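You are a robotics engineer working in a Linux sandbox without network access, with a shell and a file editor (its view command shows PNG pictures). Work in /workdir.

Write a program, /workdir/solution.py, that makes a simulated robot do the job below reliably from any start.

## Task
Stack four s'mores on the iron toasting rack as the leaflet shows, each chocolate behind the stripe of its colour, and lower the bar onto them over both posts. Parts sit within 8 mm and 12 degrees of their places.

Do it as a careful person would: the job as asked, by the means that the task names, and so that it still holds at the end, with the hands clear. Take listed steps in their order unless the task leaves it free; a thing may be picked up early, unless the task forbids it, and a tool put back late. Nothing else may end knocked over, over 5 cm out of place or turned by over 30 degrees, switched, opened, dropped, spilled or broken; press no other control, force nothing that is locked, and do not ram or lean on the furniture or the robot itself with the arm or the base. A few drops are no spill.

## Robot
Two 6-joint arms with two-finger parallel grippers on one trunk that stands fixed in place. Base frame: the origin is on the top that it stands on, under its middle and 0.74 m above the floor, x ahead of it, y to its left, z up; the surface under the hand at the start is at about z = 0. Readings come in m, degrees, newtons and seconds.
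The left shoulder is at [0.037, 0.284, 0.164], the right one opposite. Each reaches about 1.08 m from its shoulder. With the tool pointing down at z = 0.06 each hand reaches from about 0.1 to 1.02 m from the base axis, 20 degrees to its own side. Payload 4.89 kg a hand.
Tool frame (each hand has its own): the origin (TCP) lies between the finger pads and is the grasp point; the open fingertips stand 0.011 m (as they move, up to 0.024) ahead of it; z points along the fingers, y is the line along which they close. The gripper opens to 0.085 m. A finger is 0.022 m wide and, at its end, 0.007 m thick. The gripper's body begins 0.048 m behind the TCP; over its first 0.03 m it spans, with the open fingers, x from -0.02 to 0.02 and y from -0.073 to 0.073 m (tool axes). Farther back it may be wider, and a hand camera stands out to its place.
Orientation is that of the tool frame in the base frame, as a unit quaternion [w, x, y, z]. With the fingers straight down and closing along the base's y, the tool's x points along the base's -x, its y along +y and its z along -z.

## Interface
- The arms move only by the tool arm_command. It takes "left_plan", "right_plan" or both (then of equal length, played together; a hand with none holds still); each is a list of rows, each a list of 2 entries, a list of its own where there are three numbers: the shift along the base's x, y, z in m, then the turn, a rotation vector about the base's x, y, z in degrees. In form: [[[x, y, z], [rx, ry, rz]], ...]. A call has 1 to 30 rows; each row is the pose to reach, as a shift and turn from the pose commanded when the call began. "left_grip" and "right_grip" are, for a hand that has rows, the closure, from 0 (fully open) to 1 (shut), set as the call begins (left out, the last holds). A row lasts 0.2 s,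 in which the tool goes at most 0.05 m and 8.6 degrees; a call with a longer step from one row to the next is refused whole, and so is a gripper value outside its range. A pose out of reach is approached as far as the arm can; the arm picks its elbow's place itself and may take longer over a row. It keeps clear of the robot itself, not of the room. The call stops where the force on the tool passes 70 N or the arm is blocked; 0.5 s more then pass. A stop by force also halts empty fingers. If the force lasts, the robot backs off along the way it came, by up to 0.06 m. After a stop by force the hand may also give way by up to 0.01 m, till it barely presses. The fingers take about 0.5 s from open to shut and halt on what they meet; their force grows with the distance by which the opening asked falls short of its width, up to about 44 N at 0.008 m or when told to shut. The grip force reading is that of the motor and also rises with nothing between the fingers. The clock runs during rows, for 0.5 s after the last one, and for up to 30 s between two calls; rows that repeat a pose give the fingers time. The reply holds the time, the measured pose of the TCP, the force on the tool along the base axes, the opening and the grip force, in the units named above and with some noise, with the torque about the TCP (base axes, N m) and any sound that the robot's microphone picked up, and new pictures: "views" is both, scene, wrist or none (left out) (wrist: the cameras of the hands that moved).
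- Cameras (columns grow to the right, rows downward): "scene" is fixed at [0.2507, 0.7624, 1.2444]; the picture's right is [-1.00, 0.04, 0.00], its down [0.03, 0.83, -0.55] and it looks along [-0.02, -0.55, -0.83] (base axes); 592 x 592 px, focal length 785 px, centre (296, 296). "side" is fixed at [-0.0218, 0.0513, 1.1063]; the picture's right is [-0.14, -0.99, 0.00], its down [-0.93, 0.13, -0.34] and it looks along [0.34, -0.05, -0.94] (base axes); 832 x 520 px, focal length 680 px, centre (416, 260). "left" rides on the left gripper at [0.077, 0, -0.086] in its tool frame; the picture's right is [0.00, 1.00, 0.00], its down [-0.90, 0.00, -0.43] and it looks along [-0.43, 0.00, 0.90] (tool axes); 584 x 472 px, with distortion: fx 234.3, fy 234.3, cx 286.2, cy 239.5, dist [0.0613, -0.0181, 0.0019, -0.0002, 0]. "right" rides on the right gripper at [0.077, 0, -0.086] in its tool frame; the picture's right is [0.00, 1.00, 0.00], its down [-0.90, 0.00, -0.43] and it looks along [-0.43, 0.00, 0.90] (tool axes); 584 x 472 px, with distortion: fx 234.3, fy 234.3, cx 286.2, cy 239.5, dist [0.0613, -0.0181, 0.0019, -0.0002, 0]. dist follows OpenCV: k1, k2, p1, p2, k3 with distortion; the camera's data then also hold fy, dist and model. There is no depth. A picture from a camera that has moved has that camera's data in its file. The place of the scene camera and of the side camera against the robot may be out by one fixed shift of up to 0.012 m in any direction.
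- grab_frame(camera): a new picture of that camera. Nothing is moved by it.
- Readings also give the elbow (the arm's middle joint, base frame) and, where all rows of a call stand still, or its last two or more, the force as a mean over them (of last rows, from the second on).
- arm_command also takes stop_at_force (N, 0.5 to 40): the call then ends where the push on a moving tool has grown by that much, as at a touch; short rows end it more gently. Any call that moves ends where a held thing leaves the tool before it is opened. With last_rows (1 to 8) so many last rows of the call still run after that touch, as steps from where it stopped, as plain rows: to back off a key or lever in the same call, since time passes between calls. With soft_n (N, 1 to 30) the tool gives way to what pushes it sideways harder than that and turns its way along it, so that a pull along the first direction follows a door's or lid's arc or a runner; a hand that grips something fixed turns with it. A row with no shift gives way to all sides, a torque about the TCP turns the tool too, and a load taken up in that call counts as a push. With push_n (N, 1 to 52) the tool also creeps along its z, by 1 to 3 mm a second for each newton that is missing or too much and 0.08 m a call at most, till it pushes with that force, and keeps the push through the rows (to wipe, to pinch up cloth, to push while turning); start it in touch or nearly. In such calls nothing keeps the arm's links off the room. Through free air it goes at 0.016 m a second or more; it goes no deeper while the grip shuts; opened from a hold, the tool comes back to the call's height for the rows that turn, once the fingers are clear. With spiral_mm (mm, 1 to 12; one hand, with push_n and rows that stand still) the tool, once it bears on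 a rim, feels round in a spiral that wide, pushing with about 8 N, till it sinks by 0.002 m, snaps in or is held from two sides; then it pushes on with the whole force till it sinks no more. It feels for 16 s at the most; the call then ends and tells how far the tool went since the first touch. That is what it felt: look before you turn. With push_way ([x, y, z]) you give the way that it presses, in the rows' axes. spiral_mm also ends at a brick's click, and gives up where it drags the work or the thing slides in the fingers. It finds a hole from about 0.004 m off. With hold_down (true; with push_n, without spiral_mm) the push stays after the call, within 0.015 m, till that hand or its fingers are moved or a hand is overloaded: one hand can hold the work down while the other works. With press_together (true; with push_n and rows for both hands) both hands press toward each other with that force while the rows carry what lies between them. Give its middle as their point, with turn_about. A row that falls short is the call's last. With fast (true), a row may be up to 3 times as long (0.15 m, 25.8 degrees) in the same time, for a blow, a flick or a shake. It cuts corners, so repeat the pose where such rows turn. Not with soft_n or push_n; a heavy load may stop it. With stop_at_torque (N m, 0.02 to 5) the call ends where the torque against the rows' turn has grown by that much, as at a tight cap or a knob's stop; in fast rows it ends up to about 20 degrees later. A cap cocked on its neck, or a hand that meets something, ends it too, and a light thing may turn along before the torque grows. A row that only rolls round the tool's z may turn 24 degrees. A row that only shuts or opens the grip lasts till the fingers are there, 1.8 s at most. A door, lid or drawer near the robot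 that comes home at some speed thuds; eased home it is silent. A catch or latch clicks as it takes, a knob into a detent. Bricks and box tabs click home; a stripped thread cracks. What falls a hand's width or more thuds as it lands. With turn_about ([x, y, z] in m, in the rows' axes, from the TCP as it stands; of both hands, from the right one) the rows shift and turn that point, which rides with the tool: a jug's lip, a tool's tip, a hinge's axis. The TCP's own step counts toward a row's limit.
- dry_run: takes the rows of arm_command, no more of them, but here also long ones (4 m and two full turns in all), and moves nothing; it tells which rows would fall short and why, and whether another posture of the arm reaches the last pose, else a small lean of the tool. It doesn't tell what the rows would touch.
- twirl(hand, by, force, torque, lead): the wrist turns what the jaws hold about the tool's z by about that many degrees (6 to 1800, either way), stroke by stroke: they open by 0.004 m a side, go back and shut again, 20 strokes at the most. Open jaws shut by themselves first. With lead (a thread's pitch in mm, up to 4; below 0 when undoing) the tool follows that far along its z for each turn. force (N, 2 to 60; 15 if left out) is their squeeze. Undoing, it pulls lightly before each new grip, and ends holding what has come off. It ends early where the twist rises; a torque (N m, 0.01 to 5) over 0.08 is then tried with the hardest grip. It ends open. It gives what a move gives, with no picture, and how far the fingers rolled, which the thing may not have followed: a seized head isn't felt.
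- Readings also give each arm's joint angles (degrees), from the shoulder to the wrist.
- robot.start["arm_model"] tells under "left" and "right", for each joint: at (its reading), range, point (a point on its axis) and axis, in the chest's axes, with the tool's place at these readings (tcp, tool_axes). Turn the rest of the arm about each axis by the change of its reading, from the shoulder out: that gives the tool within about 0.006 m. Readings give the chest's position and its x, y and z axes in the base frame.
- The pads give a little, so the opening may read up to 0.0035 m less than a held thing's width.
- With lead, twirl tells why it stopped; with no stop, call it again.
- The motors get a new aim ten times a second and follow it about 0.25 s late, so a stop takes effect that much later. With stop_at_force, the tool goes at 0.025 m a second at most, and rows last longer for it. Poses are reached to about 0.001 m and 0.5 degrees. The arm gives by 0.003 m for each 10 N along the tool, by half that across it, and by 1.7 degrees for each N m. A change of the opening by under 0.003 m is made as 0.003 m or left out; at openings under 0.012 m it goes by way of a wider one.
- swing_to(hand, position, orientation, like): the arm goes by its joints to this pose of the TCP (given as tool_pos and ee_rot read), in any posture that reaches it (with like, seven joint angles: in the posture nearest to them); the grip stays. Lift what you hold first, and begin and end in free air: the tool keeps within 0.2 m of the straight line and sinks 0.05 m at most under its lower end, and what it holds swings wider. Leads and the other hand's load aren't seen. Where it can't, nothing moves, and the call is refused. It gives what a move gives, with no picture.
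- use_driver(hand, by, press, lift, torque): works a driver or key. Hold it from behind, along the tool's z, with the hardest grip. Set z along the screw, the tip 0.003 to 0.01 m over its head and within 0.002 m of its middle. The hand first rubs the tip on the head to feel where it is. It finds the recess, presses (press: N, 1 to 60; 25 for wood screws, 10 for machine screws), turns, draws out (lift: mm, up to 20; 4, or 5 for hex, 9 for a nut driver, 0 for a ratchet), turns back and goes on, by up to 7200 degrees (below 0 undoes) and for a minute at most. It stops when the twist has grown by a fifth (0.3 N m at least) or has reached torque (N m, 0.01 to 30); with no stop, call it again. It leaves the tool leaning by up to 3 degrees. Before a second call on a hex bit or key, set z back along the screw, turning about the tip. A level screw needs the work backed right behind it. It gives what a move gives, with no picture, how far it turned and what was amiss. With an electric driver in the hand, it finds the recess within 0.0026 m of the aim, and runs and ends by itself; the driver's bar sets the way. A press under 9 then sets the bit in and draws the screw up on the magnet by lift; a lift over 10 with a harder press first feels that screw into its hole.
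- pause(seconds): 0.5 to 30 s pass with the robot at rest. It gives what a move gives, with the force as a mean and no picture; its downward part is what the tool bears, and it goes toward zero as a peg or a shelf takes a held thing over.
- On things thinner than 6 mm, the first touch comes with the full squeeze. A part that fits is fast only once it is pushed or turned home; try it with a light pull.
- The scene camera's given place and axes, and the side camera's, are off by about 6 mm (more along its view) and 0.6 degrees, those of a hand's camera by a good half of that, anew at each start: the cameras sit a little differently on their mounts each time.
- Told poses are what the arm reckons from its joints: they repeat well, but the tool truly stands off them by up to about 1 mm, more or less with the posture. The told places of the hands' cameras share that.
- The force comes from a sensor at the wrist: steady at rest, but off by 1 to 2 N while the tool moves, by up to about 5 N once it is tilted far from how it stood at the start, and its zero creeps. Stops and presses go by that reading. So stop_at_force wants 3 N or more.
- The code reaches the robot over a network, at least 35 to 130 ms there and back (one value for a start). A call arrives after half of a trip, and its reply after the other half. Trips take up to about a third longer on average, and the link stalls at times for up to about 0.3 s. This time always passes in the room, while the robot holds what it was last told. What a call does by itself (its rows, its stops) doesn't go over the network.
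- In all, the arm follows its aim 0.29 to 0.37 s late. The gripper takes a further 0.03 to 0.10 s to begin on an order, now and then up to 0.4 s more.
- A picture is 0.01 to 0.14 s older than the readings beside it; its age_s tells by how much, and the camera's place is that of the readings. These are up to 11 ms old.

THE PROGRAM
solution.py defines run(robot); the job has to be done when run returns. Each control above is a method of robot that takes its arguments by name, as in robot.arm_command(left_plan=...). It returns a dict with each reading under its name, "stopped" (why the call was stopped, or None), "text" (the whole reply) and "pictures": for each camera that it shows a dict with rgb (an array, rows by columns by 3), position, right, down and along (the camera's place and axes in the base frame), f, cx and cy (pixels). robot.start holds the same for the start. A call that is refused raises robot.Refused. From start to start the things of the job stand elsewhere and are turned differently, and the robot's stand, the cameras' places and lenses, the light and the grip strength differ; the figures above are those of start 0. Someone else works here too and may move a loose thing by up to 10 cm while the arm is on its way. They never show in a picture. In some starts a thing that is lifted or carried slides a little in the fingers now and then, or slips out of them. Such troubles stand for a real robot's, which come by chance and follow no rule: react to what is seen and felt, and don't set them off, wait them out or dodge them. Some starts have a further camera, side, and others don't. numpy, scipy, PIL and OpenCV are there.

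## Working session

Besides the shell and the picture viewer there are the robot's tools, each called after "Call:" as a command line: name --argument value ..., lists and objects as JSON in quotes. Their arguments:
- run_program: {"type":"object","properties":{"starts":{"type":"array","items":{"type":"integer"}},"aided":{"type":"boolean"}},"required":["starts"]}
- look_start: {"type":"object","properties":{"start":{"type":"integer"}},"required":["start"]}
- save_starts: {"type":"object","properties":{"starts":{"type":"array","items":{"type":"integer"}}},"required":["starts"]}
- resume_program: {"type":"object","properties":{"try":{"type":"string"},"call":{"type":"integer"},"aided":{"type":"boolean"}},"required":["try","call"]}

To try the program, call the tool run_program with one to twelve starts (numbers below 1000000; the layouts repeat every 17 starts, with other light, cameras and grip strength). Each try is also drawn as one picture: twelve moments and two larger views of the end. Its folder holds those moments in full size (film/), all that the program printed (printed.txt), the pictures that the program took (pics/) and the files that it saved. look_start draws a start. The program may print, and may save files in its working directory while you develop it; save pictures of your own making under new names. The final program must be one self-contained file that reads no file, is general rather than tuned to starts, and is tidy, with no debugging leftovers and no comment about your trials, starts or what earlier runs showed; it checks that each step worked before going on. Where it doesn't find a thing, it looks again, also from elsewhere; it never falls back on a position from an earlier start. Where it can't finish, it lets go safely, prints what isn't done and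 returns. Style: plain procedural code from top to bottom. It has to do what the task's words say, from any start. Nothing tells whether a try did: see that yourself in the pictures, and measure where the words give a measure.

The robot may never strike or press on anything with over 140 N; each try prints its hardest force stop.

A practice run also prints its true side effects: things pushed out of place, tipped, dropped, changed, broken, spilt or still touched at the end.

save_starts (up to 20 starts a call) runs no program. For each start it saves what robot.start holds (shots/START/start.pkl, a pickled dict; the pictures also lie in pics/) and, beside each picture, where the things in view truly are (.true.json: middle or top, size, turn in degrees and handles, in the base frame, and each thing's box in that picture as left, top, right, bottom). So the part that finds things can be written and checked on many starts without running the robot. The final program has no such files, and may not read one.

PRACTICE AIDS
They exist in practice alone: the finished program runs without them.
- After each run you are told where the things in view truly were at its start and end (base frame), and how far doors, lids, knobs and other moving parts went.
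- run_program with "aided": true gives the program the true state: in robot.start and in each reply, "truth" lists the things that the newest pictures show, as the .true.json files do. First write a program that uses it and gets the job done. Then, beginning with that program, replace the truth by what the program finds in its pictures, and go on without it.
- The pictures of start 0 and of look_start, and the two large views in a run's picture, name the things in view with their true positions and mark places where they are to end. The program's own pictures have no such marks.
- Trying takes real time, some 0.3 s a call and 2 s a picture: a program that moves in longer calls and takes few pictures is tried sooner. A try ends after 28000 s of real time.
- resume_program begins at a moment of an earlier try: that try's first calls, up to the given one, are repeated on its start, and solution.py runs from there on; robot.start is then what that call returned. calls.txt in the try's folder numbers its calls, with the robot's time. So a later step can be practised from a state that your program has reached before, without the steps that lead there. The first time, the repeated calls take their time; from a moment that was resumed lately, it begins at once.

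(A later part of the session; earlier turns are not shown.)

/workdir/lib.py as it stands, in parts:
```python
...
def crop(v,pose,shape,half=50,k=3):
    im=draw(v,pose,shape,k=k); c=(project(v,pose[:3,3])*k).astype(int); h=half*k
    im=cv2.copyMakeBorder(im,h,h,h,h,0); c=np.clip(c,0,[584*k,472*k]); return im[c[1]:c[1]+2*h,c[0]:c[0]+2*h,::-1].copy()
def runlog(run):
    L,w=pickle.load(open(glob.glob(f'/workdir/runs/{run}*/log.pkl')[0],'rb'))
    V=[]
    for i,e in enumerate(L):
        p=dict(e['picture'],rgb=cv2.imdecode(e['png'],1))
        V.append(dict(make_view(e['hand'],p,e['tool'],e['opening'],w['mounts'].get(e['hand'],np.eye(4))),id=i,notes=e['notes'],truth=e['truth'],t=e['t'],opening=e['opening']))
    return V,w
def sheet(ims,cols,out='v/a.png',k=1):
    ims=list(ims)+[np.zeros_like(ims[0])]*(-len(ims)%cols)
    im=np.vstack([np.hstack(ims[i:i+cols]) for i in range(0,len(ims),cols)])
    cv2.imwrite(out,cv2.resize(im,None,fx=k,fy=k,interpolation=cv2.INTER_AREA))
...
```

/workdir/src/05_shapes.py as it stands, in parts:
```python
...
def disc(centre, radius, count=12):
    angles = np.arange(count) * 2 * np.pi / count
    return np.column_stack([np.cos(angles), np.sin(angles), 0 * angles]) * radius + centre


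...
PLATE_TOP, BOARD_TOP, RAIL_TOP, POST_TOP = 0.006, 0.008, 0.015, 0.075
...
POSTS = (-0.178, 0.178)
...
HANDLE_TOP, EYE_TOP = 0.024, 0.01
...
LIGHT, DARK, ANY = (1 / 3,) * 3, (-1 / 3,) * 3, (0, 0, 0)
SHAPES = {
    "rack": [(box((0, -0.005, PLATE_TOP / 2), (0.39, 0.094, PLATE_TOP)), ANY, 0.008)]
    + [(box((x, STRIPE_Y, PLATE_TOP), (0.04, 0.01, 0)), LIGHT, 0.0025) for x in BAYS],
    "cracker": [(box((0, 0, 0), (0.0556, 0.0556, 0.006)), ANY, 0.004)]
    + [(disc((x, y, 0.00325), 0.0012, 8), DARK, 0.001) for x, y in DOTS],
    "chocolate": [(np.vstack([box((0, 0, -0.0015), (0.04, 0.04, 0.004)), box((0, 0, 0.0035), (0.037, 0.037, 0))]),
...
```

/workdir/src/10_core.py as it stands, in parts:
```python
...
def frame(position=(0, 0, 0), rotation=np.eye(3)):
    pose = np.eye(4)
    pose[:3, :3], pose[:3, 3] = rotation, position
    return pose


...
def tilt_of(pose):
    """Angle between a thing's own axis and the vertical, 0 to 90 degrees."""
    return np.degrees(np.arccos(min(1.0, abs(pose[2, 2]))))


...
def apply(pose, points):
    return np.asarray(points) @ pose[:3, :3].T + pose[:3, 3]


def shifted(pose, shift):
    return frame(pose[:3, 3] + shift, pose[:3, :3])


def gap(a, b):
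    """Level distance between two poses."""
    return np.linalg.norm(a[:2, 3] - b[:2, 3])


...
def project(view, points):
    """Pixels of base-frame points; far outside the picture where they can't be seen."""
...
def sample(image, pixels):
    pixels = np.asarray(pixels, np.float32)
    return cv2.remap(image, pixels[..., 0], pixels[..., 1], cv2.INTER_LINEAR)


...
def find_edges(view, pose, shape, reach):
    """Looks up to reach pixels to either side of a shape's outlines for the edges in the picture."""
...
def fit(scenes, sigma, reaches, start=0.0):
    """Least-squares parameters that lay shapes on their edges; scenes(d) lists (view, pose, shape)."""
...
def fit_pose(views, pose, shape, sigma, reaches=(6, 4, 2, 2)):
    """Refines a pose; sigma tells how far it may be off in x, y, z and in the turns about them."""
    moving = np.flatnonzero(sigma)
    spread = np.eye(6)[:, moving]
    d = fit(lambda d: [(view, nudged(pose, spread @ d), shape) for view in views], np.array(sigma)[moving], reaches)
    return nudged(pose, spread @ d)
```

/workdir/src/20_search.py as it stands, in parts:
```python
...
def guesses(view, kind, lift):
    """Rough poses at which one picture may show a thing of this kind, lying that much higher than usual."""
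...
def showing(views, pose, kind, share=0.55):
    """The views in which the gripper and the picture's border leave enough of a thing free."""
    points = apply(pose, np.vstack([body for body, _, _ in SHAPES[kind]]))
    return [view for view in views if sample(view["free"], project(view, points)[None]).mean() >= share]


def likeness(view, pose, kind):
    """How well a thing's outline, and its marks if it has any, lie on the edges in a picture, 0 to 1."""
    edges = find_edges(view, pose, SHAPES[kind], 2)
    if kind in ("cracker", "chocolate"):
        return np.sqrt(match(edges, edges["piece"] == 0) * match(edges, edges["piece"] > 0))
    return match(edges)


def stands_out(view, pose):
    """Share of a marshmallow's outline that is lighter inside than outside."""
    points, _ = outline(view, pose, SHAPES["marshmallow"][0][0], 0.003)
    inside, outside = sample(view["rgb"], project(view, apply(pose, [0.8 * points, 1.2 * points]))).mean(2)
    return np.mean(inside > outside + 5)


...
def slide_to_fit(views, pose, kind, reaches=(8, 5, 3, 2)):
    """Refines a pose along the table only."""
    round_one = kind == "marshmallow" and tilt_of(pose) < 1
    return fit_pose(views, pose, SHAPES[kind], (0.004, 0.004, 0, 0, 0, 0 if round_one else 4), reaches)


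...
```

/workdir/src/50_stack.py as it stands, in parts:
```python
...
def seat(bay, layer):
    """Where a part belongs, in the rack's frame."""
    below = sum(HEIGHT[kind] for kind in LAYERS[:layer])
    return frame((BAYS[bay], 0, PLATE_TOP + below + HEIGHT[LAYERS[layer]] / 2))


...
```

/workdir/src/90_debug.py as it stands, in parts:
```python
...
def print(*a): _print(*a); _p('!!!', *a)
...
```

Call:
run_program --starts '[56,44,63,47]' --aided true

```text
start 56: the program ran to its end; ended at 313 s after 212 calls; force stops 0; side effects: none; picture: runs/013_start56/film.png
truly, at the start (base frame, m): iron toasting rack middle [0.167, 0.051, 0.038], turned -105.0 degrees; graham cracker middle [0.339, 0.331, 0.018], turned -92.0 degrees; graham cracker middle [0.342, 0.408, 0.018], turned -87.0 degrees; graham cracker middle [0.253, 0.321, 0.018], turned -88.0 degrees; graham cracker middle [0.251, 0.409, 0.018], turned -97.0 degrees; graham cracker middle [0.347, -0.232, 0.018], turned -95.0 degrees; graham cracker middle [0.341, -0.309, 0.018], turned -89.0 degrees; graham cracker middle [0.247, -0.227, 0.018], turned -83.0 degrees; graham cracker middle [0.246, -0.306, 0.018], turned -94.0 degrees; milk chocolate square middle [0.435, 0.171, 0.019], turned -90.0 degrees; white chocolate square middle [0.435, 0.317, 0.019], turned -90.0 degrees; milk chocolate square middle [0.435, 0.244, 0.019], turned -90.0 degrees; white chocolate square middle [0.435, 0.39, 0.019], turned -90.0 degrees; marshmallow middle [0.448, -0.219, 0.023], turned -20.0 degrees; marshmallow middle [0.497, -0.023, 0.015], turned 50.0 degrees; marshmallow middle [0.455, 0.063, 0.015], turned 36.0 degrees
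truly, at the end (base frame, m): iron toasting rack middle [0.167, 0.051, 0.038], turned -105.0 degrees; graham cracker middle [0.339, 0.331, 0.018], turned -92.0 degrees; graham cracker middle [0.342, 0.408, 0.018], turned -87.0 degrees; graham cracker middle [0.253, 0.321, 0.018], turned -88.0 degrees; graham cracker middle [0.251, 0.409, 0.018], turned -97.0 degrees; graham cracker middle [0.347, -0.232, 0.018], turned -95.0 degrees; graham cracker middle [0.341, -0.309, 0.018], turned -89.0 degrees; graham cracker middle [0.247, -0.227, 0.018], turned -83.0 degrees; graham cracker middle [0.246, -0.306, 0.018], turned -94.0 degrees; milk chocolate square middle [0.435, 0.171, 0.019], turned -90.0 degrees; white chocolate square middle [0.435, 0.317, 0.019], turned -90.0 degrees; milk chocolate square middle [0.435, 0.244, 0.019], turned -90.0 degrees; white chocolate square middle [0.435, 0.39, 0.019], turned -90.0 degrees; marshmallow middle [0.448, -0.219, 0.023], turned -11.0 degrees; marshmallow middle [0.497, -0.023, 0.015], turned 56.0 degrees; marshmallow middle [0.455, 0.063, 0.015], turned 36.0 degrees
1:29.1+0.4/1.5 1:29.4+0.1/1.3 0:28.7+0.4/1.1 1:29.1+0.4/1.0 1:29.4+0.1/1.5 0:28.7+0.4/2.0 1:29.1+0.4/1.2 1:29.4+0.1/1.0 0:28.7+0.4/1.8 1:29.1+0.4/1.3 0:28.7-0.8/2.1 1:29.1+0.0/1.2 1:29.4+0.1/1.3 0:28.7+0.1/1.7
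1:29.1+0.0/1.8 1:29.4+0.1/0.9 0:28.7+0.4/1.8 1:29.1+0.0/1.8 1:29.4+0.1/1.4 0:28.7+0.4/1.3 1:29.1+0.0/1.1 1:29.4+0.1/0.9 0:28.7+0.1/0.9 1:29.1+0.0/1.1 1:29.4+0.1/0.5 0:28.7+0.1/1.7 1:29.1+0.0/0.8 1:29.4+0.1/1.5

start 44: the program ran to its end; ended at 365 s after 237 calls; force stops 0; side effects: none; picture: runs/013_start44/film.png
truly, at the start (base frame, m): iron toasting rack middle [0.226, 0.043, 0.038], turned -90.0 degrees; graham cracker middle [0.295, 0.328, 0.018], turned -92.0 degrees; graham cracker middle [0.296, 0.416, 0.018], turned -95.0 degrees; graham cracker middle [0.201, 0.329, 0.018], turned -97.0 degrees; graham cracker middle [0.203, 0.409, 0.018], turned -91.0 degrees; graham cracker middle [0.293, -0.222, 0.018], turned -83.0 degrees; graham cracker middle [0.29, -0.301, 0.018], turned -81.0 degrees; graham cracker middle [0.199, -0.213, 0.018], turned -85.0 degrees; graham cracker middle [0.206, -0.306, 0.018], turned -94.0 degrees; milk chocolate square middle [0.385, 0.171, 0.019], turned -90.0 degrees; white chocolate square middle [0.385, 0.317, 0.019], turned -90.0 degrees; milk chocolate square middle [0.385, 0.244, 0.019], turned -90.0 degrees; white chocolate square middle [0.388, 0.38, 0.019], turned -89.0 degrees; marshmallow middle [0.133, -0.05, 0.015], turned 167.0 degrees; marshmallow middle [0.363, -0.291, 0.023], turned -31.0 degrees; marshmallow middle [0.394, 0.052, 0.015], turned 76.0 degrees
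truly, at the end (base frame, m): iron toasting rack middle [0.226, 0.043, 0.038], turned -90.0 degrees; graham cracker middle [0.295, 0.328, 0.018], turned -92.0 degrees; graham cracker middle [0.296, 0.416, 0.018], turned -95.0 degrees; graham cracker middle [0.201, 0.329, 0.018], turned -97.0 degrees; graham cracker middle [0.203, 0.409, 0.018], turned -91.0 degrees; graham cracker middle [0.293, -0.222, 0.018], turned -83.0 degrees; graham cracker middle [0.29, -0.301, 0.018], turned -81.0 degrees; graham cracker middle [0.199, -0.213, 0.018], turned -85.0 degrees; graham cracker middle [0.206, -0.306, 0.018], turned -94.0 degrees; milk chocolate square middle [0.385, 0.171, 0.019], turned -90.0 degrees; white chocolate square middle [0.385, 0.317, 0.019], turned -90.0 degrees; milk chocolate square middle [0.385, 0.244, 0.019], turned -90.0 degrees; white chocolate square middle [0.388, 0.38, 0.019], turned -89.0 degrees; marshmallow middle [0.133, -0.05, 0.015], turned 167.0 degrees; marshmallow middle [0.363, -0.291, 0.023], turned -34.0 degrees; marshmallow middle [0.393, 0.05, 0.015], turned 79.0 degrees
0:28.7+0.2/1.2 1:29.2-0.3/0.1 1:29.2+0.1/1.2 1:29.6+0.4/0.0 5:29.3+0.0/0.6 1:29.6-0.3/0.2 0:28.7+0.6/0.4 0:28.7+0.2/0.8 0:28.7+0.2/0.6 5:28.9-0.0/0.5 1:29.2+0.1/0.6 5:29.3+0.0/0.7 1:29.6-0.3/0.4 0:28.7+0.6/0.4
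1:29.2+0.1/1.1 1:29.6+0.0/1.0 0:28.7+0.6/1.6 1:29.2+0.1/1.0 1:29.6+0.0/1.2 0:28.7+0.2/1.1 1:29.2+0.1/1.8 1:29.6+0.0/0.9 0:28.7+0.2/1.4 1:29.2+0.1/1.2 1:29.6+0.0/0.4 0:28.7+0.2/1.9 1:29.2+0.1/1.3 1:29.6-0.7/1.6

start 63: the program ran to its end; ended at 343 s after 221 calls; force stops 0; side effects: none; picture: runs/013_start63/film.png
truly, at the start (base frame, m): iron toasting rack middle [0.271, -0.002, 0.038], turned -91.0 degrees; graham cracker middle [0.334, 0.263, 0.018], turned -102.0 degrees; graham cracker middle [0.339, 0.351, 0.018], turned -88.0 degrees; graham cracker middle [0.246, 0.276, 0.018], turned -86.0 degrees; graham cracker middle [0.253, 0.359, 0.018], turned -91.0 degrees; graham cracker middle [0.337, -0.26, 0.018], turned -94.0 degrees; graham cracker middle [0.34, -0.338, 0.018], turned -86.0 degrees; graham cracker middle [0.253, -0.275, 0.018], turned -85.0 degrees; graham cracker middle [0.256, -0.36, 0.018], turned -84.0 degrees; milk chocolate square middle [0.435, 0.12, 0.019], turned -90.0 degrees; white chocolate square middle [0.435, 0.267, 0.019], turned -90.0 degrees; milk chocolate square middle [0.433, 0.183, 0.019], turned -93.0 degrees; white chocolate square middle [0.433, 0.324, 0.019], turned -87.0 degrees; marshmallow middle [0.148, -0.018, 0.015], turned -73.0 degrees; marshmallow middle [0.441, -0.1, 0.023], turned 8.0 degrees; marshmallow middle [0.469, 0.038, 0.015], turned -144.0 degrees
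truly, at the end (base frame, m): iron toasting rack middle [0.271, -0.002, 0.038], turned -91.0 degrees; graham cracker middle [0.334, 0.263, 0.018], turned -102.0 degrees; graham cracker middle [0.339, 0.351, 0.018], turned -88.0 degrees; graham cracker middle [0.246, 0.276, 0.018], turned -86.0 degrees; graham cracker middle [0.253, 0.359, 0.018], turned -91.0 degrees; graham cracker middle [0.337, -0.26, 0.018], turned -94.0 degrees; graham cracker middle [0.34, -0.338, 0.018], turned -86.0 degrees; graham cracker middle [0.253, -0.275, 0.018], turned -85.0 degrees; graham cracker middle [0.256, -0.36, 0.018], turned -84.0 degrees; milk chocolate square middle [0.435, 0.12, 0.019], turned -90.0 degrees; white chocolate square middle [0.435, 0.267, 0.019], turned -90.0 degrees; milk chocolate square middle [0.433, 0.183, 0.019], turned -93.0 degrees; white chocolate square middle [0.433, 0.324, 0.019], turned -87.0 degrees; marshmallow middle [0.148, -0.018, 0.015], turned -73.0 degrees; marshmallow middle [0.441, -0.101, 0.023], turned 12.0 degrees; marshmallow middle [0.468, 0.037, 0.015], turned -146.0 degrees
0:28.7+0.5/1.2 1:29.0+0.6/2.1 1:29.5+0.1/0.8 0:28.7+0.5/1.1 1:29.0+0.2/1.6 1:29.5+0.1/1.2 0:28.7+0.0/1.1 1:29.0+0.2/1.2 1:29.5+0.1/1.4 0:28.7+0.0/1.3 1:29.0+0.2/1.1 1:29.5+0.1/1.3 0:28.7+0.0/1.3 1:29.0+0.2/1.4
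1:29.0+0.2/1.4 1:29.5+0.1/1.2 0:28.7+0.0/1.1 1:29.0+0.2/0.8 1:29.5+0.1/1.3 0:28.7+0.0/0.6 1:29.0+0.2/1.4 5:29.2+0.4/1.2 0:28.7+0.0/0.6 1:29.0+0.2/1.5 2:29.2+0.0/1.3 0:28.7-0.3/1.9 1:29.5+0.1/1.2 0:28.7+0.0/1.7

start 47: the program ran to its end; ended at 395 s after 265 calls; force stops 0; side effects: none; picture: runs/013_start47/film.png
truly, at the start (base frame, m): iron toasting rack middle [0.198, -0.014, 0.038], turned -78.0 degrees; graham cracker middle [0.34, 0.277, 0.018], turned -94.0 degrees; graham cracker middle [0.341, 0.359, 0.018], turned -89.0 degrees; graham cracker middle [0.259, 0.274, 0.018], turned -93.0 degrees; graham cracker middle [0.257, 0.367, 0.018], turned -88.0 degrees; graham cracker middle [0.338, -0.273, 0.018], turned -88.0 degrees; graham cracker middle [0.342, -0.362, 0.018], turned -90.0 degrees; graham cracker middle [0.253, -0.283, 0.018], turned -82.0 degrees; graham cracker middle [0.253, -0.359, 0.018], turned -91.0 degrees; milk chocolate square middle [0.435, 0.12, 0.019], turned -90.0 degrees; white chocolate square middle [0.435, 0.267, 0.019], turned -90.0 degrees; milk chocolate square middle [0.435, 0.193, 0.019], turned -90.0 degrees; white chocolate square middle [0.435, 0.34, 0.019], turned -90.0 degrees; marshmallow middle [0.429, 0.022, 0.015], turned 21.0 degrees; marshmallow middle [0.525, -0.323, 0.015], turned 119.0 degrees; marshmallow middle [0.407, -0.035, 0.015], turned 101.0 degrees
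truly, at the end (base frame, m): iron toasting rack middle [0.198, -0.014, 0.038], turned -78.0 degrees; graham cracker middle [0.34, 0.277, 0.018], turned -94.0 degrees; graham cracker middle [0.341, 0.359, 0.018], turned -89.0 degrees; graham cracker middle [0.259, 0.274, 0.018], turned -93.0 degrees; graham cracker middle [0.257, 0.367, 0.018], turned -88.0 degrees; graham cracker middle [0.338, -0.273, 0.018], turned -88.0 degrees; graham cracker middle [0.342, -0.362, 0.018], turned -90.0 degrees; graham cracker middle [0.253, -0.283, 0.018], turned -82.0 degrees; graham cracker middle [0.253, -0.359, 0.018], turned -91.0 degrees; milk chocolate square middle [0.435, 0.12, 0.019], turned -90.0 degrees; white chocolate square middle [0.435, 0.267, 0.019], turned -90.0 degrees; milk chocolate square middle [0.435, 0.193, 0.019], turned -90.0 degrees; white chocolate square middle [0.435, 0.34, 0.019], turned -90.0 degrees; marshmallow middle [0.429, 0.021, 0.015], turned 16.0 degrees; marshmallow middle [0.525, -0.323, 0.015], turned 119.0 degrees; marshmallow middle [0.407, -0.035, 0.015], turned 101.0 degrees
5:29.3+0.2/1.4 0:28.7+0.6/1.5 5:29.3+0.2/1.6 0:28.7+0.6/1.6 5:29.3+0.2/1.2 0:28.7+0.6/1.7 4:29.3+0.2/1.3 0:28.7+0.6/1.4 1:29.1+0.4/1.2 0:28.7+0.6/1.5 1:29.1+0.4/1.3 0:28.7+0.6/1.3 1:29.1+0.4/1.6 0:28.7+0.6/1.4
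0:28.7+0.6/1.3 1:29.1+0.4/0.8 0:28.7+0.1/1.9 1:29.1+0.2/0.8 1:29.6-0.1/0.8 2:28.8+0.5/1.0 5:29.3+0.2/1.0 0:28.7+0.1/1.2 1:29.1+0.2/0.7 1:29.6-0.1/1.0 5:28.8+0.5/1.0 5:29.3+0.2/0.5 0:28.7+0.1/1.2 1:29.1+0.2/0.7
```

```bash
cd /workdir && cat > t.py <<'EOF'
from lib import *
ims=[]
for run in ('008_start48','008_start47'):
    V,w=runlog(run)
    for kind,z in (('rack',0.06),('bar',0.006)):
        c=[]
        for v in V:
            for x in POSTS:
                p=apply(w[kind],(x,0,z)); q=project(v,p)
                if sample(v['free'],q[None,None])[0,0]>0.99 and 25<q[0]<560 and 25<q[1]<447: c.append((np.linalg.norm(p-v['pose'][:3,3]),v['id'],x,q))
        c.sort(key=lambda e:e[0])
        for d,i,x,q in c[:8:2]:
            print(run,kind,round(d,3),i,x)
            im=cv2.getRectSubPix(V[i]['rgb'],(60,60),tuple(q)); im=(im/np.percentile(im,98)).clip(0,1)**0.6*255
            ims.append(cv2.resize(im.astype(np.uint8),None,fx=4,fy=4,interpolation=cv2.INTER_CUBIC)[:,:,::-1])
sheet(ims,4)
EOF
python3 t.py
```

```text
008_start48 rack 0.105 29 -0.178
008_start48 rack 0.115 44 -0.178
008_start48 rack 0.134 14 0.178
008_start48 rack 0.149 73 -0.178
008_start48 bar 0.128 47 -0.178
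008_start48 bar 0.133 43 0.178
008_start48 bar 0.165 38 0.178
008_start48 bar 0.167 27 0.178
008_start47 rack 0.082 80 0.178
008_start47 rack 0.103 17 -0.178
008_start47 rack 0.114 41 -0.178
008_start47 rack 0.131 59 -0.178
008_start47 bar 0.125 43 0.178
008_start47 bar 0.143 35 0.178
008_start47 bar 0.165 22 0.178
008_start47 bar 0.179 34 0.178
```

View /workdir/v/a.png

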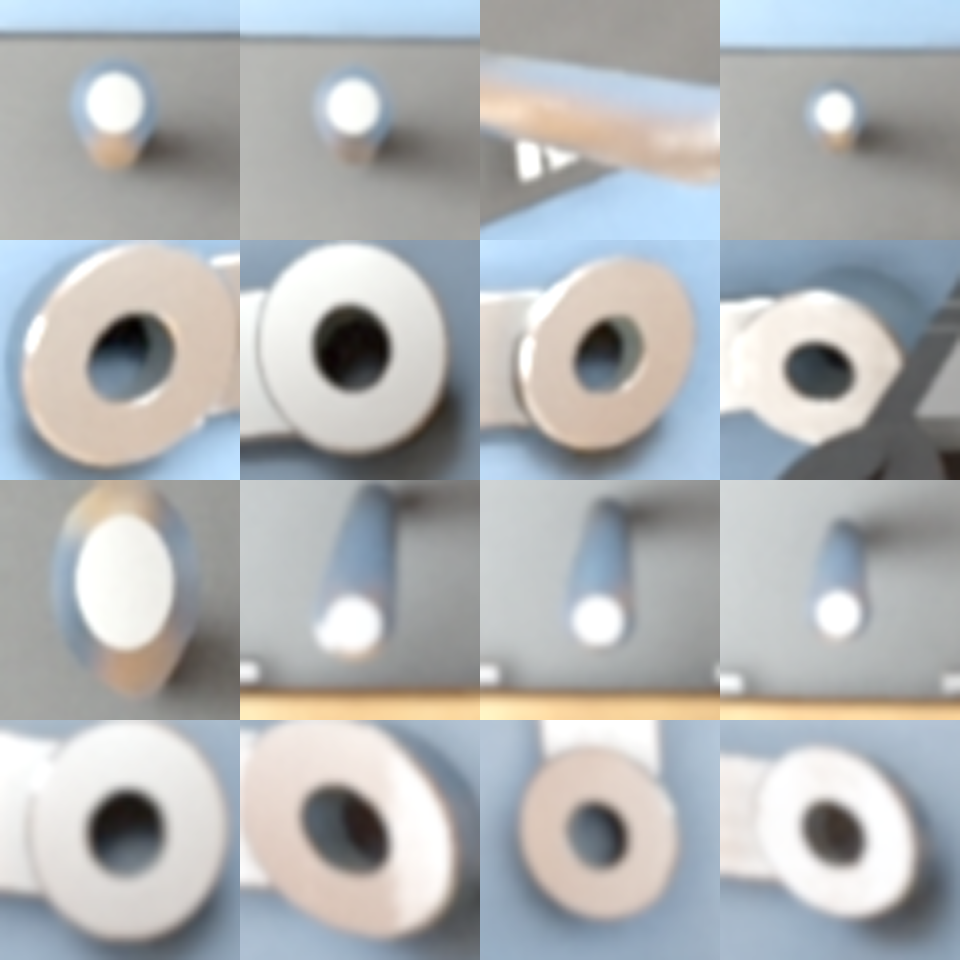

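```bash
cd /workdir && cat > t.py <<'EOF'
from lib import *
NAME={'cracker':'graham','chocolate':'choc','marshmallow':'marsh'}
def truth(v,P,kind):
    T=[t for t in v['truth'] if NAME[kind] in t['name']]
    t=min(T,key=lambda t:np.linalg.norm(P[:3,3]-t['centre']))
    return t if np.linalg.norm(P[:3,3]-t['centre'])<0.015 else None
R={k:[] for k in NAME}; ims=[]
for run in ('008_start37','008_start41','008_start43','008_start44','008_start47','008_start48'):
    V,w=runlog(run)
    for v in V:
        for n in v['notes']:
            if n[0]=='hand':
                _,kind,e=n; t=truth(v,e,kind)
                if t is None: continue
                A=v['tool'][:3,:3]
                row=[*((t['centre']-e[:3,3])@A*1e3),t['tilt']]
                for sz in (0.002,0.0001,0.0):
                    p=fit_pose([v],e,SHAPES[kind],(0.003,0.003,sz,0,0,0),(8,5,3,2))
                    row+=[*((t['centre']-p[:3,3])@A*1e3)[:2],likeness(v,p,kind)]
                R[kind].append(row)
                if kind=='chocolate': ims.append(crop(v,p,SHAPES[kind],60,2))
for k in R:
    D=np.array(R[k]); print(k,len(D)); print(' mean',D.mean(0)); print(' std ',D.std(0)); print(' max ',np.abs(D).max(0)); print(' min',D.min(0))
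print(np.array(R['chocolate']))
sheet(ims,6,k=0.7)
EOF
python3 t.py
```

```text
cracker 32
 mean [-0.71  0.11 -0.18  0.31 -0.12  0.09  0.93 -0.54  0.08  0.89 -0.55  0.08  0.89]
 std  [0.81 0.33 0.61 0.68 0.64 0.54 0.05 0.82 0.54 0.04 0.82 0.54 0.04]
 max  [2.01 0.72 2.21 2.   1.36 1.05 0.97 1.85 1.05 0.97 1.86 1.05 0.97]
 min [-2.01 -0.62 -2.21  0.   -1.36 -1.05  0.77 -1.85 -1.05  0.74 -1.86 -1.05  0.74]
chocolate 24
 mean [-0.62  0.05  0.18  0.5   0.68  0.24  0.74 -0.68  0.27  0.7  -0.68  0.26  0.69]
 std  [1.17 0.33 0.8  1.08 1.05 0.72 0.05 0.78 0.76 0.06 0.78 0.76 0.06]
 max  [3.36 0.57 2.29 5.   2.96 1.45 0.82 2.45 1.49 0.8  2.45 1.49 0.8 ]
 min [-3.36 -0.57 -0.91  0.   -1.46 -1.15  0.63 -2.45 -1.17  0.55 -2.45 -1.16  0.55]
marshmallow 10
 mean [-0.92  0.18  0.04  0.   -0.21  0.11  0.79 -1.15 -0.58  0.75 -1.15 -0.57  0.75]
 std  [0.93 0.25 0.44 0.   1.03 0.79 0.07 0.78 1.18 0.07 0.79 1.17 0.08]
 max  [2.55 0.68 0.65 0.   1.58 1.58 0.87 2.8  2.37 0.84 2.81 2.37 0.84]
 min [-2.55 -0.16 -0.6   0.   -1.58 -1.17  0.64 -2.8  -2.37  0.59 -2.81 -2.37  0.58]
[[-0.99 -0.27  1.8   1.    0.63 -0.01  0.81 -1.73 -0.07  0.66 -1.73 -0.07  0.66]
 [-0.81  0.31 -0.2   0.    0.6   0.43  0.73 -0.28  0.45  0.65 -0.28  0.45  0.65]
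 [-1.37  0.28 -0.91  1.    2.6   0.39  0.77 -0.63  0.17  0.77 -0.65  0.17  0.77]
 [-0.87  0.24 -0.49  0.    0.93  0.34  0.75 -0.17  0.36  0.68 -0.17  0.36  0.68]
 [ 1.71 -0.07 -0.47  5.    2.55  0.15  0.69  0.42 -0.14  0.61  0.42 -0.17  0.6 ]
 [ 0.56  0.12 -0.2   0.    0.99  0.27  0.74 -0.4   0.19  0.68 -0.37  0.19  0.68]
 [ 1.29 -0.57 -0.28  0.   -0.04 -1.15  0.78 -0.6  -1.17  0.78 -0.61 -1.16  0.79]
 [ 1.6  -0.5   1.2   2.    1.46 -1.13  0.72 -0.94 -1.11  0.56 -0.94 -1.11  0.56]
 [-1.22 -0.57 -0.2   0.   -0.12  0.37  0.73 -1.06  0.49  0.71 -1.06  0.5   0.71]
 [-0.85  0.41  0.21  0.    0.77  0.33  0.75 -0.03  0.08  0.74 -0.04  0.08  0.74]
 [-0.34  0.31  0.38  0.    1.29 -0.81  0.81  0.55 -0.84  0.8   0.55 -0.83  0.8 ]
 [-0.46  0.14 -0.59  1.    1.1  -0.35  0.68  0.68 -0.59  0.69  0.68 -0.59  0.69]
 [-0.75 -0.4   0.1   0.   -0.74 -0.26  0.69 -1.39 -0.21  0.67 -1.39 -0.22  0.67]
 [-0.22  0.4   0.4   0.   -0.18 -0.18  0.74 -1.34  0.59  0.69 -1.35  0.59  0.68]
 [-0.82 -0.03 -0.    1.    1.5  -0.56  0.79  0.11 -0.53  0.75  0.09 -0.54  0.75]
 [-0.32 -0.03  0.3   0.   -0.18  0.54  0.71 -0.63  0.66  0.71 -0.63  0.66  0.71]
 [-3.36  0.25  2.29  0.   -1.46  1.21  0.63 -2.45  1.16  0.55 -2.45  1.15  0.55]
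 [-2.    0.45 -0.6   0.    1.54  1.45  0.76 -2.05  1.26  0.68 -2.05  1.25  0.68]
 [-2.14  0.47  0.01  0.   -0.03  1.16  0.81 -0.89  1.49  0.73 -0.89  1.49  0.73]
 [-2.22  0.42  0.11  0.   -0.16  0.69  0.82 -1.5   1.2   0.73 -1.51  1.2   0.73]
 [-0.02 -0.15 -0.4   1.    2.96  0.92  0.69 -0.21  0.92  0.77 -0.22  0.93  0.77]
 [-1.32 -0.13  1.87  0.    0.27  0.92  0.73 -1.04  0.96  0.64 -1.01  0.95  0.64]
 [ 0.01  0.4  -0.09  0.   -0.15  1.33  0.69 -0.51  1.32  0.7  -0.51  1.32  0.7 ]
 [ 0.03 -0.22  0.01  0.    0.24 -0.25  0.74 -0.29 -0.26  0.74 -0.3  -0.25  0.74]]
```

View /workdir/v/a.png

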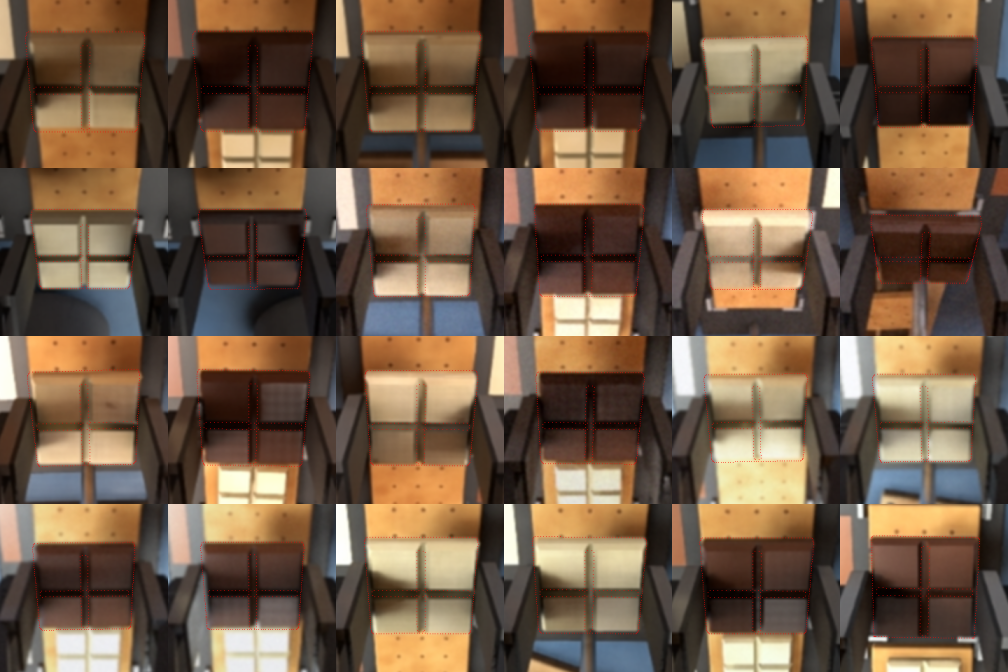

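```bash
cd /workdir && grep -n -E 'survey:|!!!|   marsh' runs/008_start43/log.txt | cut -c1-200 | tail -22; tail -8 runs/008_start37/log.txt | cut -c1-200; cat > t.py <<'EOF'
from lib import *
V,w=runlog('008_start43')
print([(v['id'],round(v['t'])) for v in V if v['t']>470 and v['t']<600])
P=w['rack']@seat(1,2)
vs=[v for v in V if 490<v['t']<580]
for t in vs[-1]['truth']+vs[1]['truth']:
    if 'marsh' in t['name']: print(t['centre'],t['tilt'])
ims=[]
for v in showing(vs,P,'marshmallow'):
    p=slide_to_fit([v],P,'marshmallow')
    print(v['id'],(p-P)[:3,3]*1e3,likeness(v,p,'marshmallow'),stands_out(v,p),[ (round(float(s),2),round(gap(g,P)*1e3)) for s,g in guesses(v,'marshmallow',0.025) if gap(g,P)<0.03])
    ims.append(crop(v,p,SHAPES['marshmallow'],50,2))
V,w=runlog('008_start41'); v=V[65]; n=v['notes'][0]; ims.append(crop(v,slide_to_fit([v],n[2],n[1]),SHAPES[n[1]],50,2))
V,w=runlog('008_start37'); v=V[-1]; n=v['notes'][0]; ims.append(crop(v,slide_to_fit([v],n[2],n[1]),SHAPES[n[1]],50,2))
sheet(ims,5)
EOF
python3 t.py
```

```text
3:[ 240s t=84] survey: rack (255.1,204.7,0.0 yaw -85.8 tilt 0) bar (366.4,193.7,0.0 yaw 86.3 tilt 0) leaflet (559.5,128.7,0.0 yaw 6.2 tilt 0) white [np.False_, np.True_, np.False_, np.True_] stacks [0
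16:   marshmallow (424.7,199.0,15.0 yaw -7.0 tilt 0) 146
17:   marshmallow (554.8,-164.0,15.0 yaw 5.1 tilt 0) 176
18:   marshmallow (351.9,-255.8,15.0 yaw -2.1 tilt 0) 202
19:   marshmallow (140.4,-143.1,15.0 yaw 5.2 tilt 0) 188
181:[ 570s t=429] !!! Starting over from a new survey: the fingers missed the marshmallow.
184:[ 593s t=456] survey: rack (255.4,204.7,0.0 yaw -85.9 tilt 0) bar (366.5,193.8,0.0 yaw 86.3 tilt 0) leaflet (559.4,128.5,0.0 yaw 6.2 tilt 0) white [np.False_, np.True_, np.False_, np.True_] stacks
189:   marshmallow (554.7,-161.0,15.0 yaw 3.1 tilt 0) 176
190:   marshmallow (351.9,-255.6,15.0 yaw -2.1 tilt 0) 202
198:[ 618s t=483] !!! Starting over from a new survey: the marshmallow has slipped out of the fingers.
201:[ 742s t=543] survey: rack (255.3,204.8,0.0 yaw -85.8 tilt 0) bar (366.5,193.9,0.0 yaw 86.3 tilt 0) leaflet (559.2,128.0,0.0 yaw 6.2 tilt 0) white [np.False_, np.True_, np.False_, np.True_] stacks
206:   marshmallow (352.2,-255.6,15.0 yaw -2.1 tilt 0) 202
216:[ 789s t=603] !!! Starting over from a new survey: the marshmallow met something above its place.
219:[ 912s t=676] survey: rack (255.4,204.6,0.0 yaw -85.8 tilt 0) bar (366.5,193.8,0.0 yaw 86.3 tilt 0) leaflet (559.3,127.9,0.0 yaw 6.2 tilt 0) white [np.False_, np.True_, np.False_, np.True_] stacks
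224:   marshmallow (351.9,-255.5,15.0 yaw 0.2 tilt 0) 202
234:[ 956s t=736] !!! Starting over from a new survey: the marshmallow met something above its place.
   marshmallow (529.9,-297.5,15.0 yaw 0.1 tilt 0) 139
   marshmallow (430.4,25.0,15.0 yaw 4.3 tilt 0) 127
   marshmallow (477.0,-150.0,18.5 yaw 10.2 tilt 23) 149
   marshmallow (158.5,-230.5,15.0 yaw 4.1 tilt 0) 103
[ 623s t=498] JOB left marshmallow (430.4,25.0,15.0 yaw 4.3 tilt 0) -> bay 1 (288.7,21.3,34.5 yaw -90.0 tilt 0) lean 0
[ 628s t=504]   see 76 [-0.7  1.8  0. ] yaw 0.0 like 0.60  TRUTH-est [ 0.3 -1.7  0. ] yaw 5.7 tilt 0
[ 628s t=504] !!! Starting over from a new survey: the marshmallow is not where it was.
[ 628s t=504] end
[(64, 471), (65, 474), (66, 483), (67, 497), (68, 497), (69, 501), (70, 501), (71, 504), (72, 504), (73, 508), (74, 508), (75, 524), (76, 524), (77, 528), (78, 528), (79, 532), (80, 532), (81, 535), (82, 535), (83, 539), (84, 539), (85, 543), (86, 543), (87, 588), (88, 592)]
[0.259, 0.164, 0.035] 0
[0.353, -0.256, 0.015] 0
[0.253, 0.246, 0.035] 0
[0.259, 0.164, 0.035] 0
[0.353, -0.256, 0.015] 0
[0.253, 0.246, 0.035] 0
71 [0.24 2.85 0.  ] 0.6221797079430245 0.8297872340425532 []
73 [0.46 1.93 0.  ] 0.7021848856904397 0.6938775510204082 [(0.5, 5)]
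75 [-2.46  2.3   0.  ] 0.7065171670250828 0.82 []
76 [-2.54  0.57  0.  ] 0.732129914285495 0.7254901960784313 []
77 [-2.63  0.41  0.  ] 0.6101039996276718 0.8085106382978723 [(0.57, 6)]
79 [-0.8   2.19  0.  ] 0.6856388314242651 0.7450980392156863 [(0.47, 2)]
```

View /workdir/v/a.png

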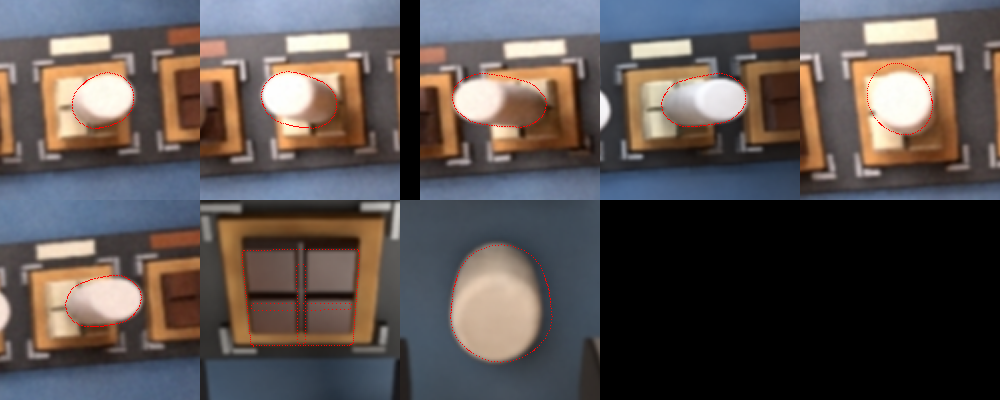

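```bash
cd /workdir && cat > t.py <<'EOF'
from lib import *
NAME={'cracker':'graham','chocolate':'choc','marshmallow':'marsh'}
def truth(v,P,kind):
    T=[t for t in v['truth'] if NAME[kind] in t['name']]
    t=min(T,key=lambda t:np.linalg.norm(P[:3,3]-t['centre']))
    return t if np.linalg.norm(P[:3,3]-t['centre'])<0.015 else None
def multi(v,pose,kind):
    st=[(0,0,0),*disc((0,0,0),0.006,6)]
    return max((slide_to_fit([v],shifted(pose,s),kind,(6,4,2)) for s in st),key=lambda p:likeness(v,p,kind))
rng=np.random.default_rng(0)
R={k:[] for k in NAME}; t0=time.time()
for run in ('008_start37','008_start41','008_start43','008_start44','008_start47','008_start48'):
    V,w=runlog(run)
    for v in V:
        for n in v['notes'][:1]:
            if n[0]=='again':
                _,kind,e,within=n; t=truth(v,e,kind)
                if t is None: continue
                T=frame((*t['centre'][:2],e[2,3]),e[:3,:3])
                for d in (0,0.005,rng.uniform(0.008,0.016),rng.uniform(0.016,0.04)):
                    a=rng.uniform(0,6.28); pr=shifted(T,(d*np.cos(a),d*np.sin(a),0)) if d else e
                    p=multi(v,pr,kind)
                    R[kind].append([d*1e3,gap(p,T)*1e3,likeness(v,p,kind),gap(p,pr)*1e3,within])
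    print(run,time.time()-t0)
pickle.dump(R,open('c1.pkl','wb'))
for k in R:
    D=np.array(R[k]); ok=D[:,1]<3.5
    print(k,len(D))
    near=D[:,0]<=5
    print(' near: wrong',D[near&~ok]); print(' near lowest likeness',np.sort(D[near&ok,2])[:8],'err max',np.sort(D[near&ok,1])[-5:])
    print(' far wrong top',D[~near&~ok][np.argsort(-D[~near&~ok,2])[:6]])
EOF
python3 t.py
```

```text
008_start37 16.071325302124023
008_start41 32.22927784919739
008_start43 49.27039074897766
008_start44 67.16418671607971
008_start47 90.3700258731842
008_start48 113.46198177337646
cracker 392
 near: wrong []
 near lowest likeness [0.71 0.71 0.77 0.77 0.77 0.77 0.79 0.79] err max [2.12 2.13 2.14 2.16 2.17]
 far wrong top [[14.06 13.74  0.69  4.26  0.  ]
 [12.62 13.23  0.67  2.22  0.01]
 [10.83 14.96  0.65  4.13  0.  ]
 [20.72 12.09  0.65  9.36  0.01]
 [14.41 13.8   0.64  6.19  0.01]
 [21.85 13.79  0.64  8.42  0.01]]
chocolate 300
 near: wrong [[0.   4.1  0.79 2.11 0.01]
 [5.   4.08 0.79 8.47 0.01]
 [0.   4.42 0.64 1.25 0.  ]
 [5.   4.46 0.64 0.59 0.  ]]
 near lowest likeness [0.57 0.6  0.63 0.63 0.64 0.64 0.64 0.65] err max [2.8  2.89 2.9  3.24 3.39]
 far wrong top [[14.81 22.02  0.69  8.34  0.01]
 [15.42 20.28  0.62  5.34  0.  ]
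 [19.68 18.53  0.62  3.25  0.01]
 [19.93 20.2   0.6   0.28  0.  ]
 [18.1  17.43  0.59  1.92  0.01]
 [15.31 16.17  0.58  4.31  0.  ]]
marshmallow 180
 near: wrong [[0.   3.66 0.62 0.68 0.  ]
 [5.   3.64 0.62 4.36 0.  ]
 [0.   3.53 0.69 0.98 0.01]
 [5.   3.54 0.69 2.58 0.01]
 [0.   3.55 0.64 0.95 0.  ]]
 near lowest likeness [0.47 0.59 0.6  0.61 0.61 0.62 0.63 0.63] err max [2.75 3.02 3.04 3.19 3.21]
 far wrong top [[ 9.98  3.55  0.64  7.56  0.  ]
 [11.52  3.74  0.61  8.08  0.  ]
 [13.75 11.29  0.56  5.61  0.01]
 [34.77 34.4   0.51  2.33  0.  ]
 [12.47  5.48  0.46  6.98  0.  ]
 [12.49 12.73  0.46  9.46  0.01]]
```

```bash
cd /workdir && cat > t.py <<'EOF'
from lib import *
NAME={'cracker':'graham','chocolate':'choc','marshmallow':'marsh'}
def truth(v,P,kind):
    T=[t for t in v['truth'] if NAME[kind] in t['name']]
    t=min(T,key=lambda t:np.linalg.norm(P[:3,3]-t['centre']))
    return t if np.linalg.norm(P[:3,3]-t['centre'])<0.015 else None
ims=[]
for run in ('008_start37','008_start41','008_start43','008_start44','008_start47','008_start48'):
    V,w=runlog(run); E={k:[] for k in NAME}
    for v in V:
        for n in v['notes'][:1]:
            if n[0]=='again':
                _,kind,e,within=n; t=truth(v,e,kind)
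                if t is None: continue
                T=frame((*t['centre'][:2],e[2,3]),e[:3,:3])
                p=slide_to_fit([v],T,kind,(5,3,2)); l=likeness(v,p,kind)
                E[kind].append([*((p-T)[:3,3]@v['tool'][:3,:3]*1e3)[:2],*((p-T)[:2,3]*1e3),l])
                if (gap(p,T)>0.003 or l<0.63) and kind!='cracker' and len(ims)<18:
                    print(len(ims),run,v['id'],v['hand'],kind,(p-T)[:3,3]*1e3,round(l,2),round(tilt_of(v['tool'])),round(v['tool'][2,3]-T[2,3],3),within)
                    ims.append(crop(v,p,SHAPES[kind],55,2))
    print(run,{k[:4]:np.mean(E[k],0) for k in E if E[k]})
sheet(ims,6,k=0.8)
EOF
python3 t.py
```

```text
0 008_start37 76 left marshmallow [-0.3   1.71  0.  ] 0.59 0 0.059 0.01
008_start37 {'crac': array([ 0.64,  0.34, -0.19,  0.14,  0.87]), 'choc': array([ 0.57,  0.26, -0.34,  0.26,  0.77]), 'mars': array([ 0.32,  0.72, -0.37,  0.7 ,  0.82])}
1 008_start41 31 right chocolate [ 2.21 -1.83  0.  ] 0.62 6 0.019 0.003
008_start41 {'crac': array([-0.1 ,  0.23,  0.63, -0.78,  0.89]), 'choc': array([-0.57, -1.1 ,  1.09, -1.08,  0.76])}
2 008_start43 30 left chocolate [-2.04  3.42  0.  ] 0.78 0 0.059 0.01
3 008_start43 43 left chocolate [-0.63  0.44  0.  ] 0.54 22 0.023 0.003
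4 008_start43 64 left marshmallow [-0.91 -1.03  0.  ] 0.58 12 0.058 0.01
5 008_start43 65 left marshmallow [-1.44 -1.3   0.  ] 0.59 12 0.019 0.003
008_start43 {'crac': array([ 0.86,  0.66, -0.84,  0.8 ,  0.87]), 'choc': array([ 0.09,  0.74, -1.33,  0.68,  0.72]), 'mars': array([ 1.04,  0.32, -1.18,  0.31,  0.86])}
6 008_start44 89 left marshmallow [-0.    2.28  0.  ] 0.61 0 0.017 0.003
7 008_start44 110 left marshmallow [ 1.19 -0.78  0.  ] 0.6 0 0.058 0.01
8 008_start44 111 left marshmallow [ 0.29 -0.66  0.  ] 0.48 0 0.018 0.003
9 008_start44 132 left marshmallow [ 0.84 -0.14  0.  ] 0.58 0 0.058 0.01
10 008_start44 133 left marshmallow [ 0.62 -0.64  0.  ] 0.53 0 0.019 0.003
008_start44 {'crac': array([ 0.75, -0.06,  0.54,  0.83,  0.86]), 'choc': array([ 0.31,  0.36, -0.18,  0.57,  0.76]), 'mars': array([-0.34,  0.56,  0.47,  0.58,  0.7 ])}
11 008_start47 30 left chocolate [-2.81 -1.53  0.  ] 0.75 0 0.059 0.01
12 008_start47 31 left chocolate [-3.97 -1.54  0.  ] 0.64 0 0.02 0.003
13 008_start47 57 left marshmallow [-1.62  0.96  0.  ] 0.63 0 0.018 0.003
008_start47 {'crac': array([ 1.33,  0.09, -1.14,  0.2 ,  0.89]), 'choc': array([ 1.79, -0.37, -1.67,  0.08,  0.77]), 'mars': array([ 0.99,  0.2 , -0.88,  0.62,  0.82])}
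008_start48 {'crac': array([ 0.03, -0.36, -0.09,  0.05,  0.89]), 'choc': array([ 0.27, -0.65, -0.3 , -0.42,  0.76]), 'mars': array([ 0.02, -0.32, -0.1 , -0.2 ,  0.87])}
```

View /workdir/v/a.png

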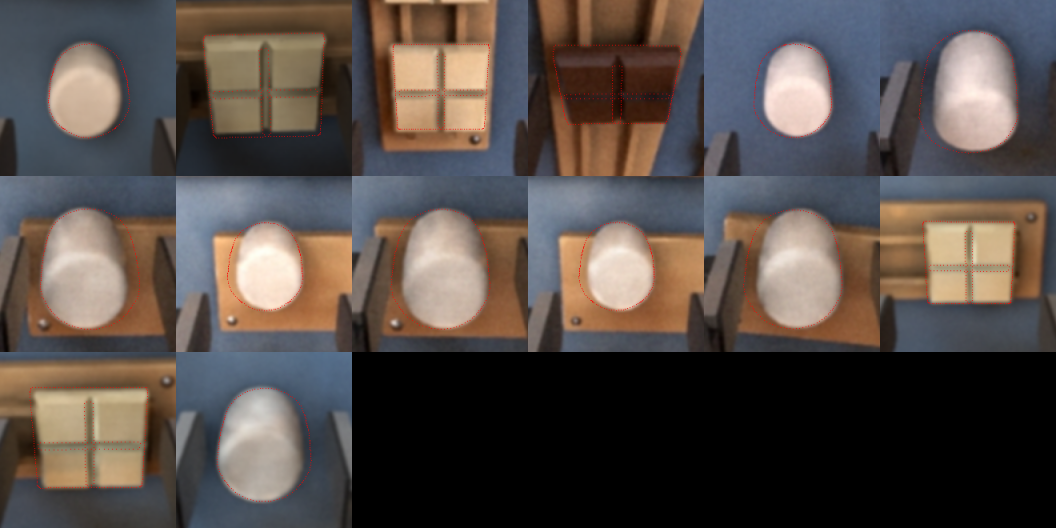

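```bash
cd /workdir && cat > t.py <<'EOF'
from lib import *
for run in ('008_start48','008_start47','008_start43','008_start41','008_start44'):
    V,w=runlog(run)
    V=[v for v in V if v['t']>60]
    for x in POSTS:
        P=w['rack']@frame((x,0,POST_TOP))
        vs=[v for v in V if sample(v['free'],project(v,apply(P,disc((0,0,0),0.008)))[None]).min()>0.99 and np.linalg.norm(P[:3,3]-v['pose'][:3,3])<0.25 and (v['pose'][2,3]-0.075)>0.6*gap(v['pose'],P)]
        d=fit(lambda d:[(v,P@frame(d[:3]),[(disc((0,0,0),0.0028)*1,LIGHT,0.0008)]) for v in vs],[0.002]*3,(4,3,2))
        rs=np.mean([np.median(find_edges(v,P@frame(d[:3]),[(disc((0,0,0),0.0028,24),LIGHT,0.0008)],2)['offset'])*np.linalg.norm(P[:3,3]-v['pose'][:3,3])/234 for v in vs])
        out=f"{run} post {len(vs)} {d*1e3} dr {rs*1e3:.2f}"
        P=w['bar']@frame((x,0,EYE_TOP))
        vs=[v for v in V if sample(v['free'],project(v,apply(P,disc((0,0,0),0.008)))[None]).min()>0.99 and np.linalg.norm(P[:3,3]-v['pose'][:3,3])<0.25 and (v['pose'][2,3])>0.8*gap(v['pose'],P)]
        if vs:
            d=fit(lambda d:[(v,P@frame(d[:3]),[(disc((0,0,0),0.0048,24),ANY,0.0008)]) for v in vs],[0.002]*3,(4,3,2))
            rs=np.mean([np.median(find_edges(v,P@frame(d[:3]),[(disc((0,0,0),0.0048,24),ANY,0.0008)],2)['offset'])*np.linalg.norm(P[:3,3]-v['pose'][:3,3])/234 for v in vs])
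            out+=f" | eye {len(vs)} {d*1e3} dr {rs*1e3:.2f}"
        print(out)
EOF
python3 t.py; tail -3 runs/008_start48/calls.txt;  tail -3 runs/008_start47/calls.txt
```

```text
008_start48 post 8 [-0.39 -0.77 -3.62] dr -0.15 | eye 4 [-0.33  0.75  0.37] dr 0.02
008_start48 post 8 [ 0.01 -0.59  0.12] dr -0.30 | eye 6 [-0.48  0.59 -0.08] dr 0.15
008_start47 post 8 [-0.74 -0.08 -2.71] dr -0.15 | eye 8 [ 1.07  0.09 -0.18] dr -0.30
008_start47 post 6 [-0.64  0.31 -0.15] dr -0.12 | eye 9 [ 0.53  0.96 -0.66] dr -0.02
008_start43 post 2 [-0.13  0.38 -0.35] dr -0.11 | eye 1 [ 0.33 -0.08 -0.15] dr -0.06
008_start43 post 5 [-0.48 -0.91 -0.28] dr -0.02 | eye 8 [ 0.07  0.39 -0.61] dr 0.04
008_start41 post 2 [ 1.1  -0.5  -2.07] dr -0.20 | eye 3 [ 0.8  -1.01  0.67] dr 0.06
008_start41 post 2 [-1.14 -0.68 -0.79] dr 0.00 | eye 3 [ 0.94 -0.02 -0.26] dr -0.15
008_start44 post 10 [ 0.3  -0.17 -1.25] dr -0.24 | eye 6 [ 0.07 -0.46 -1.08] dr -0.13
008_start44 post 3 [ 0.26 -0.6  -0.54] dr -0.05 | eye 16 [ 0.02  0.23 -0.56] dr 0.02
203 531.5 s arm_command
204 533.6 s arm_command
205 539.2 s arm_command
230 635.2 s arm_command
231 641.6 s arm_command
232 642.7 s arm_command
```

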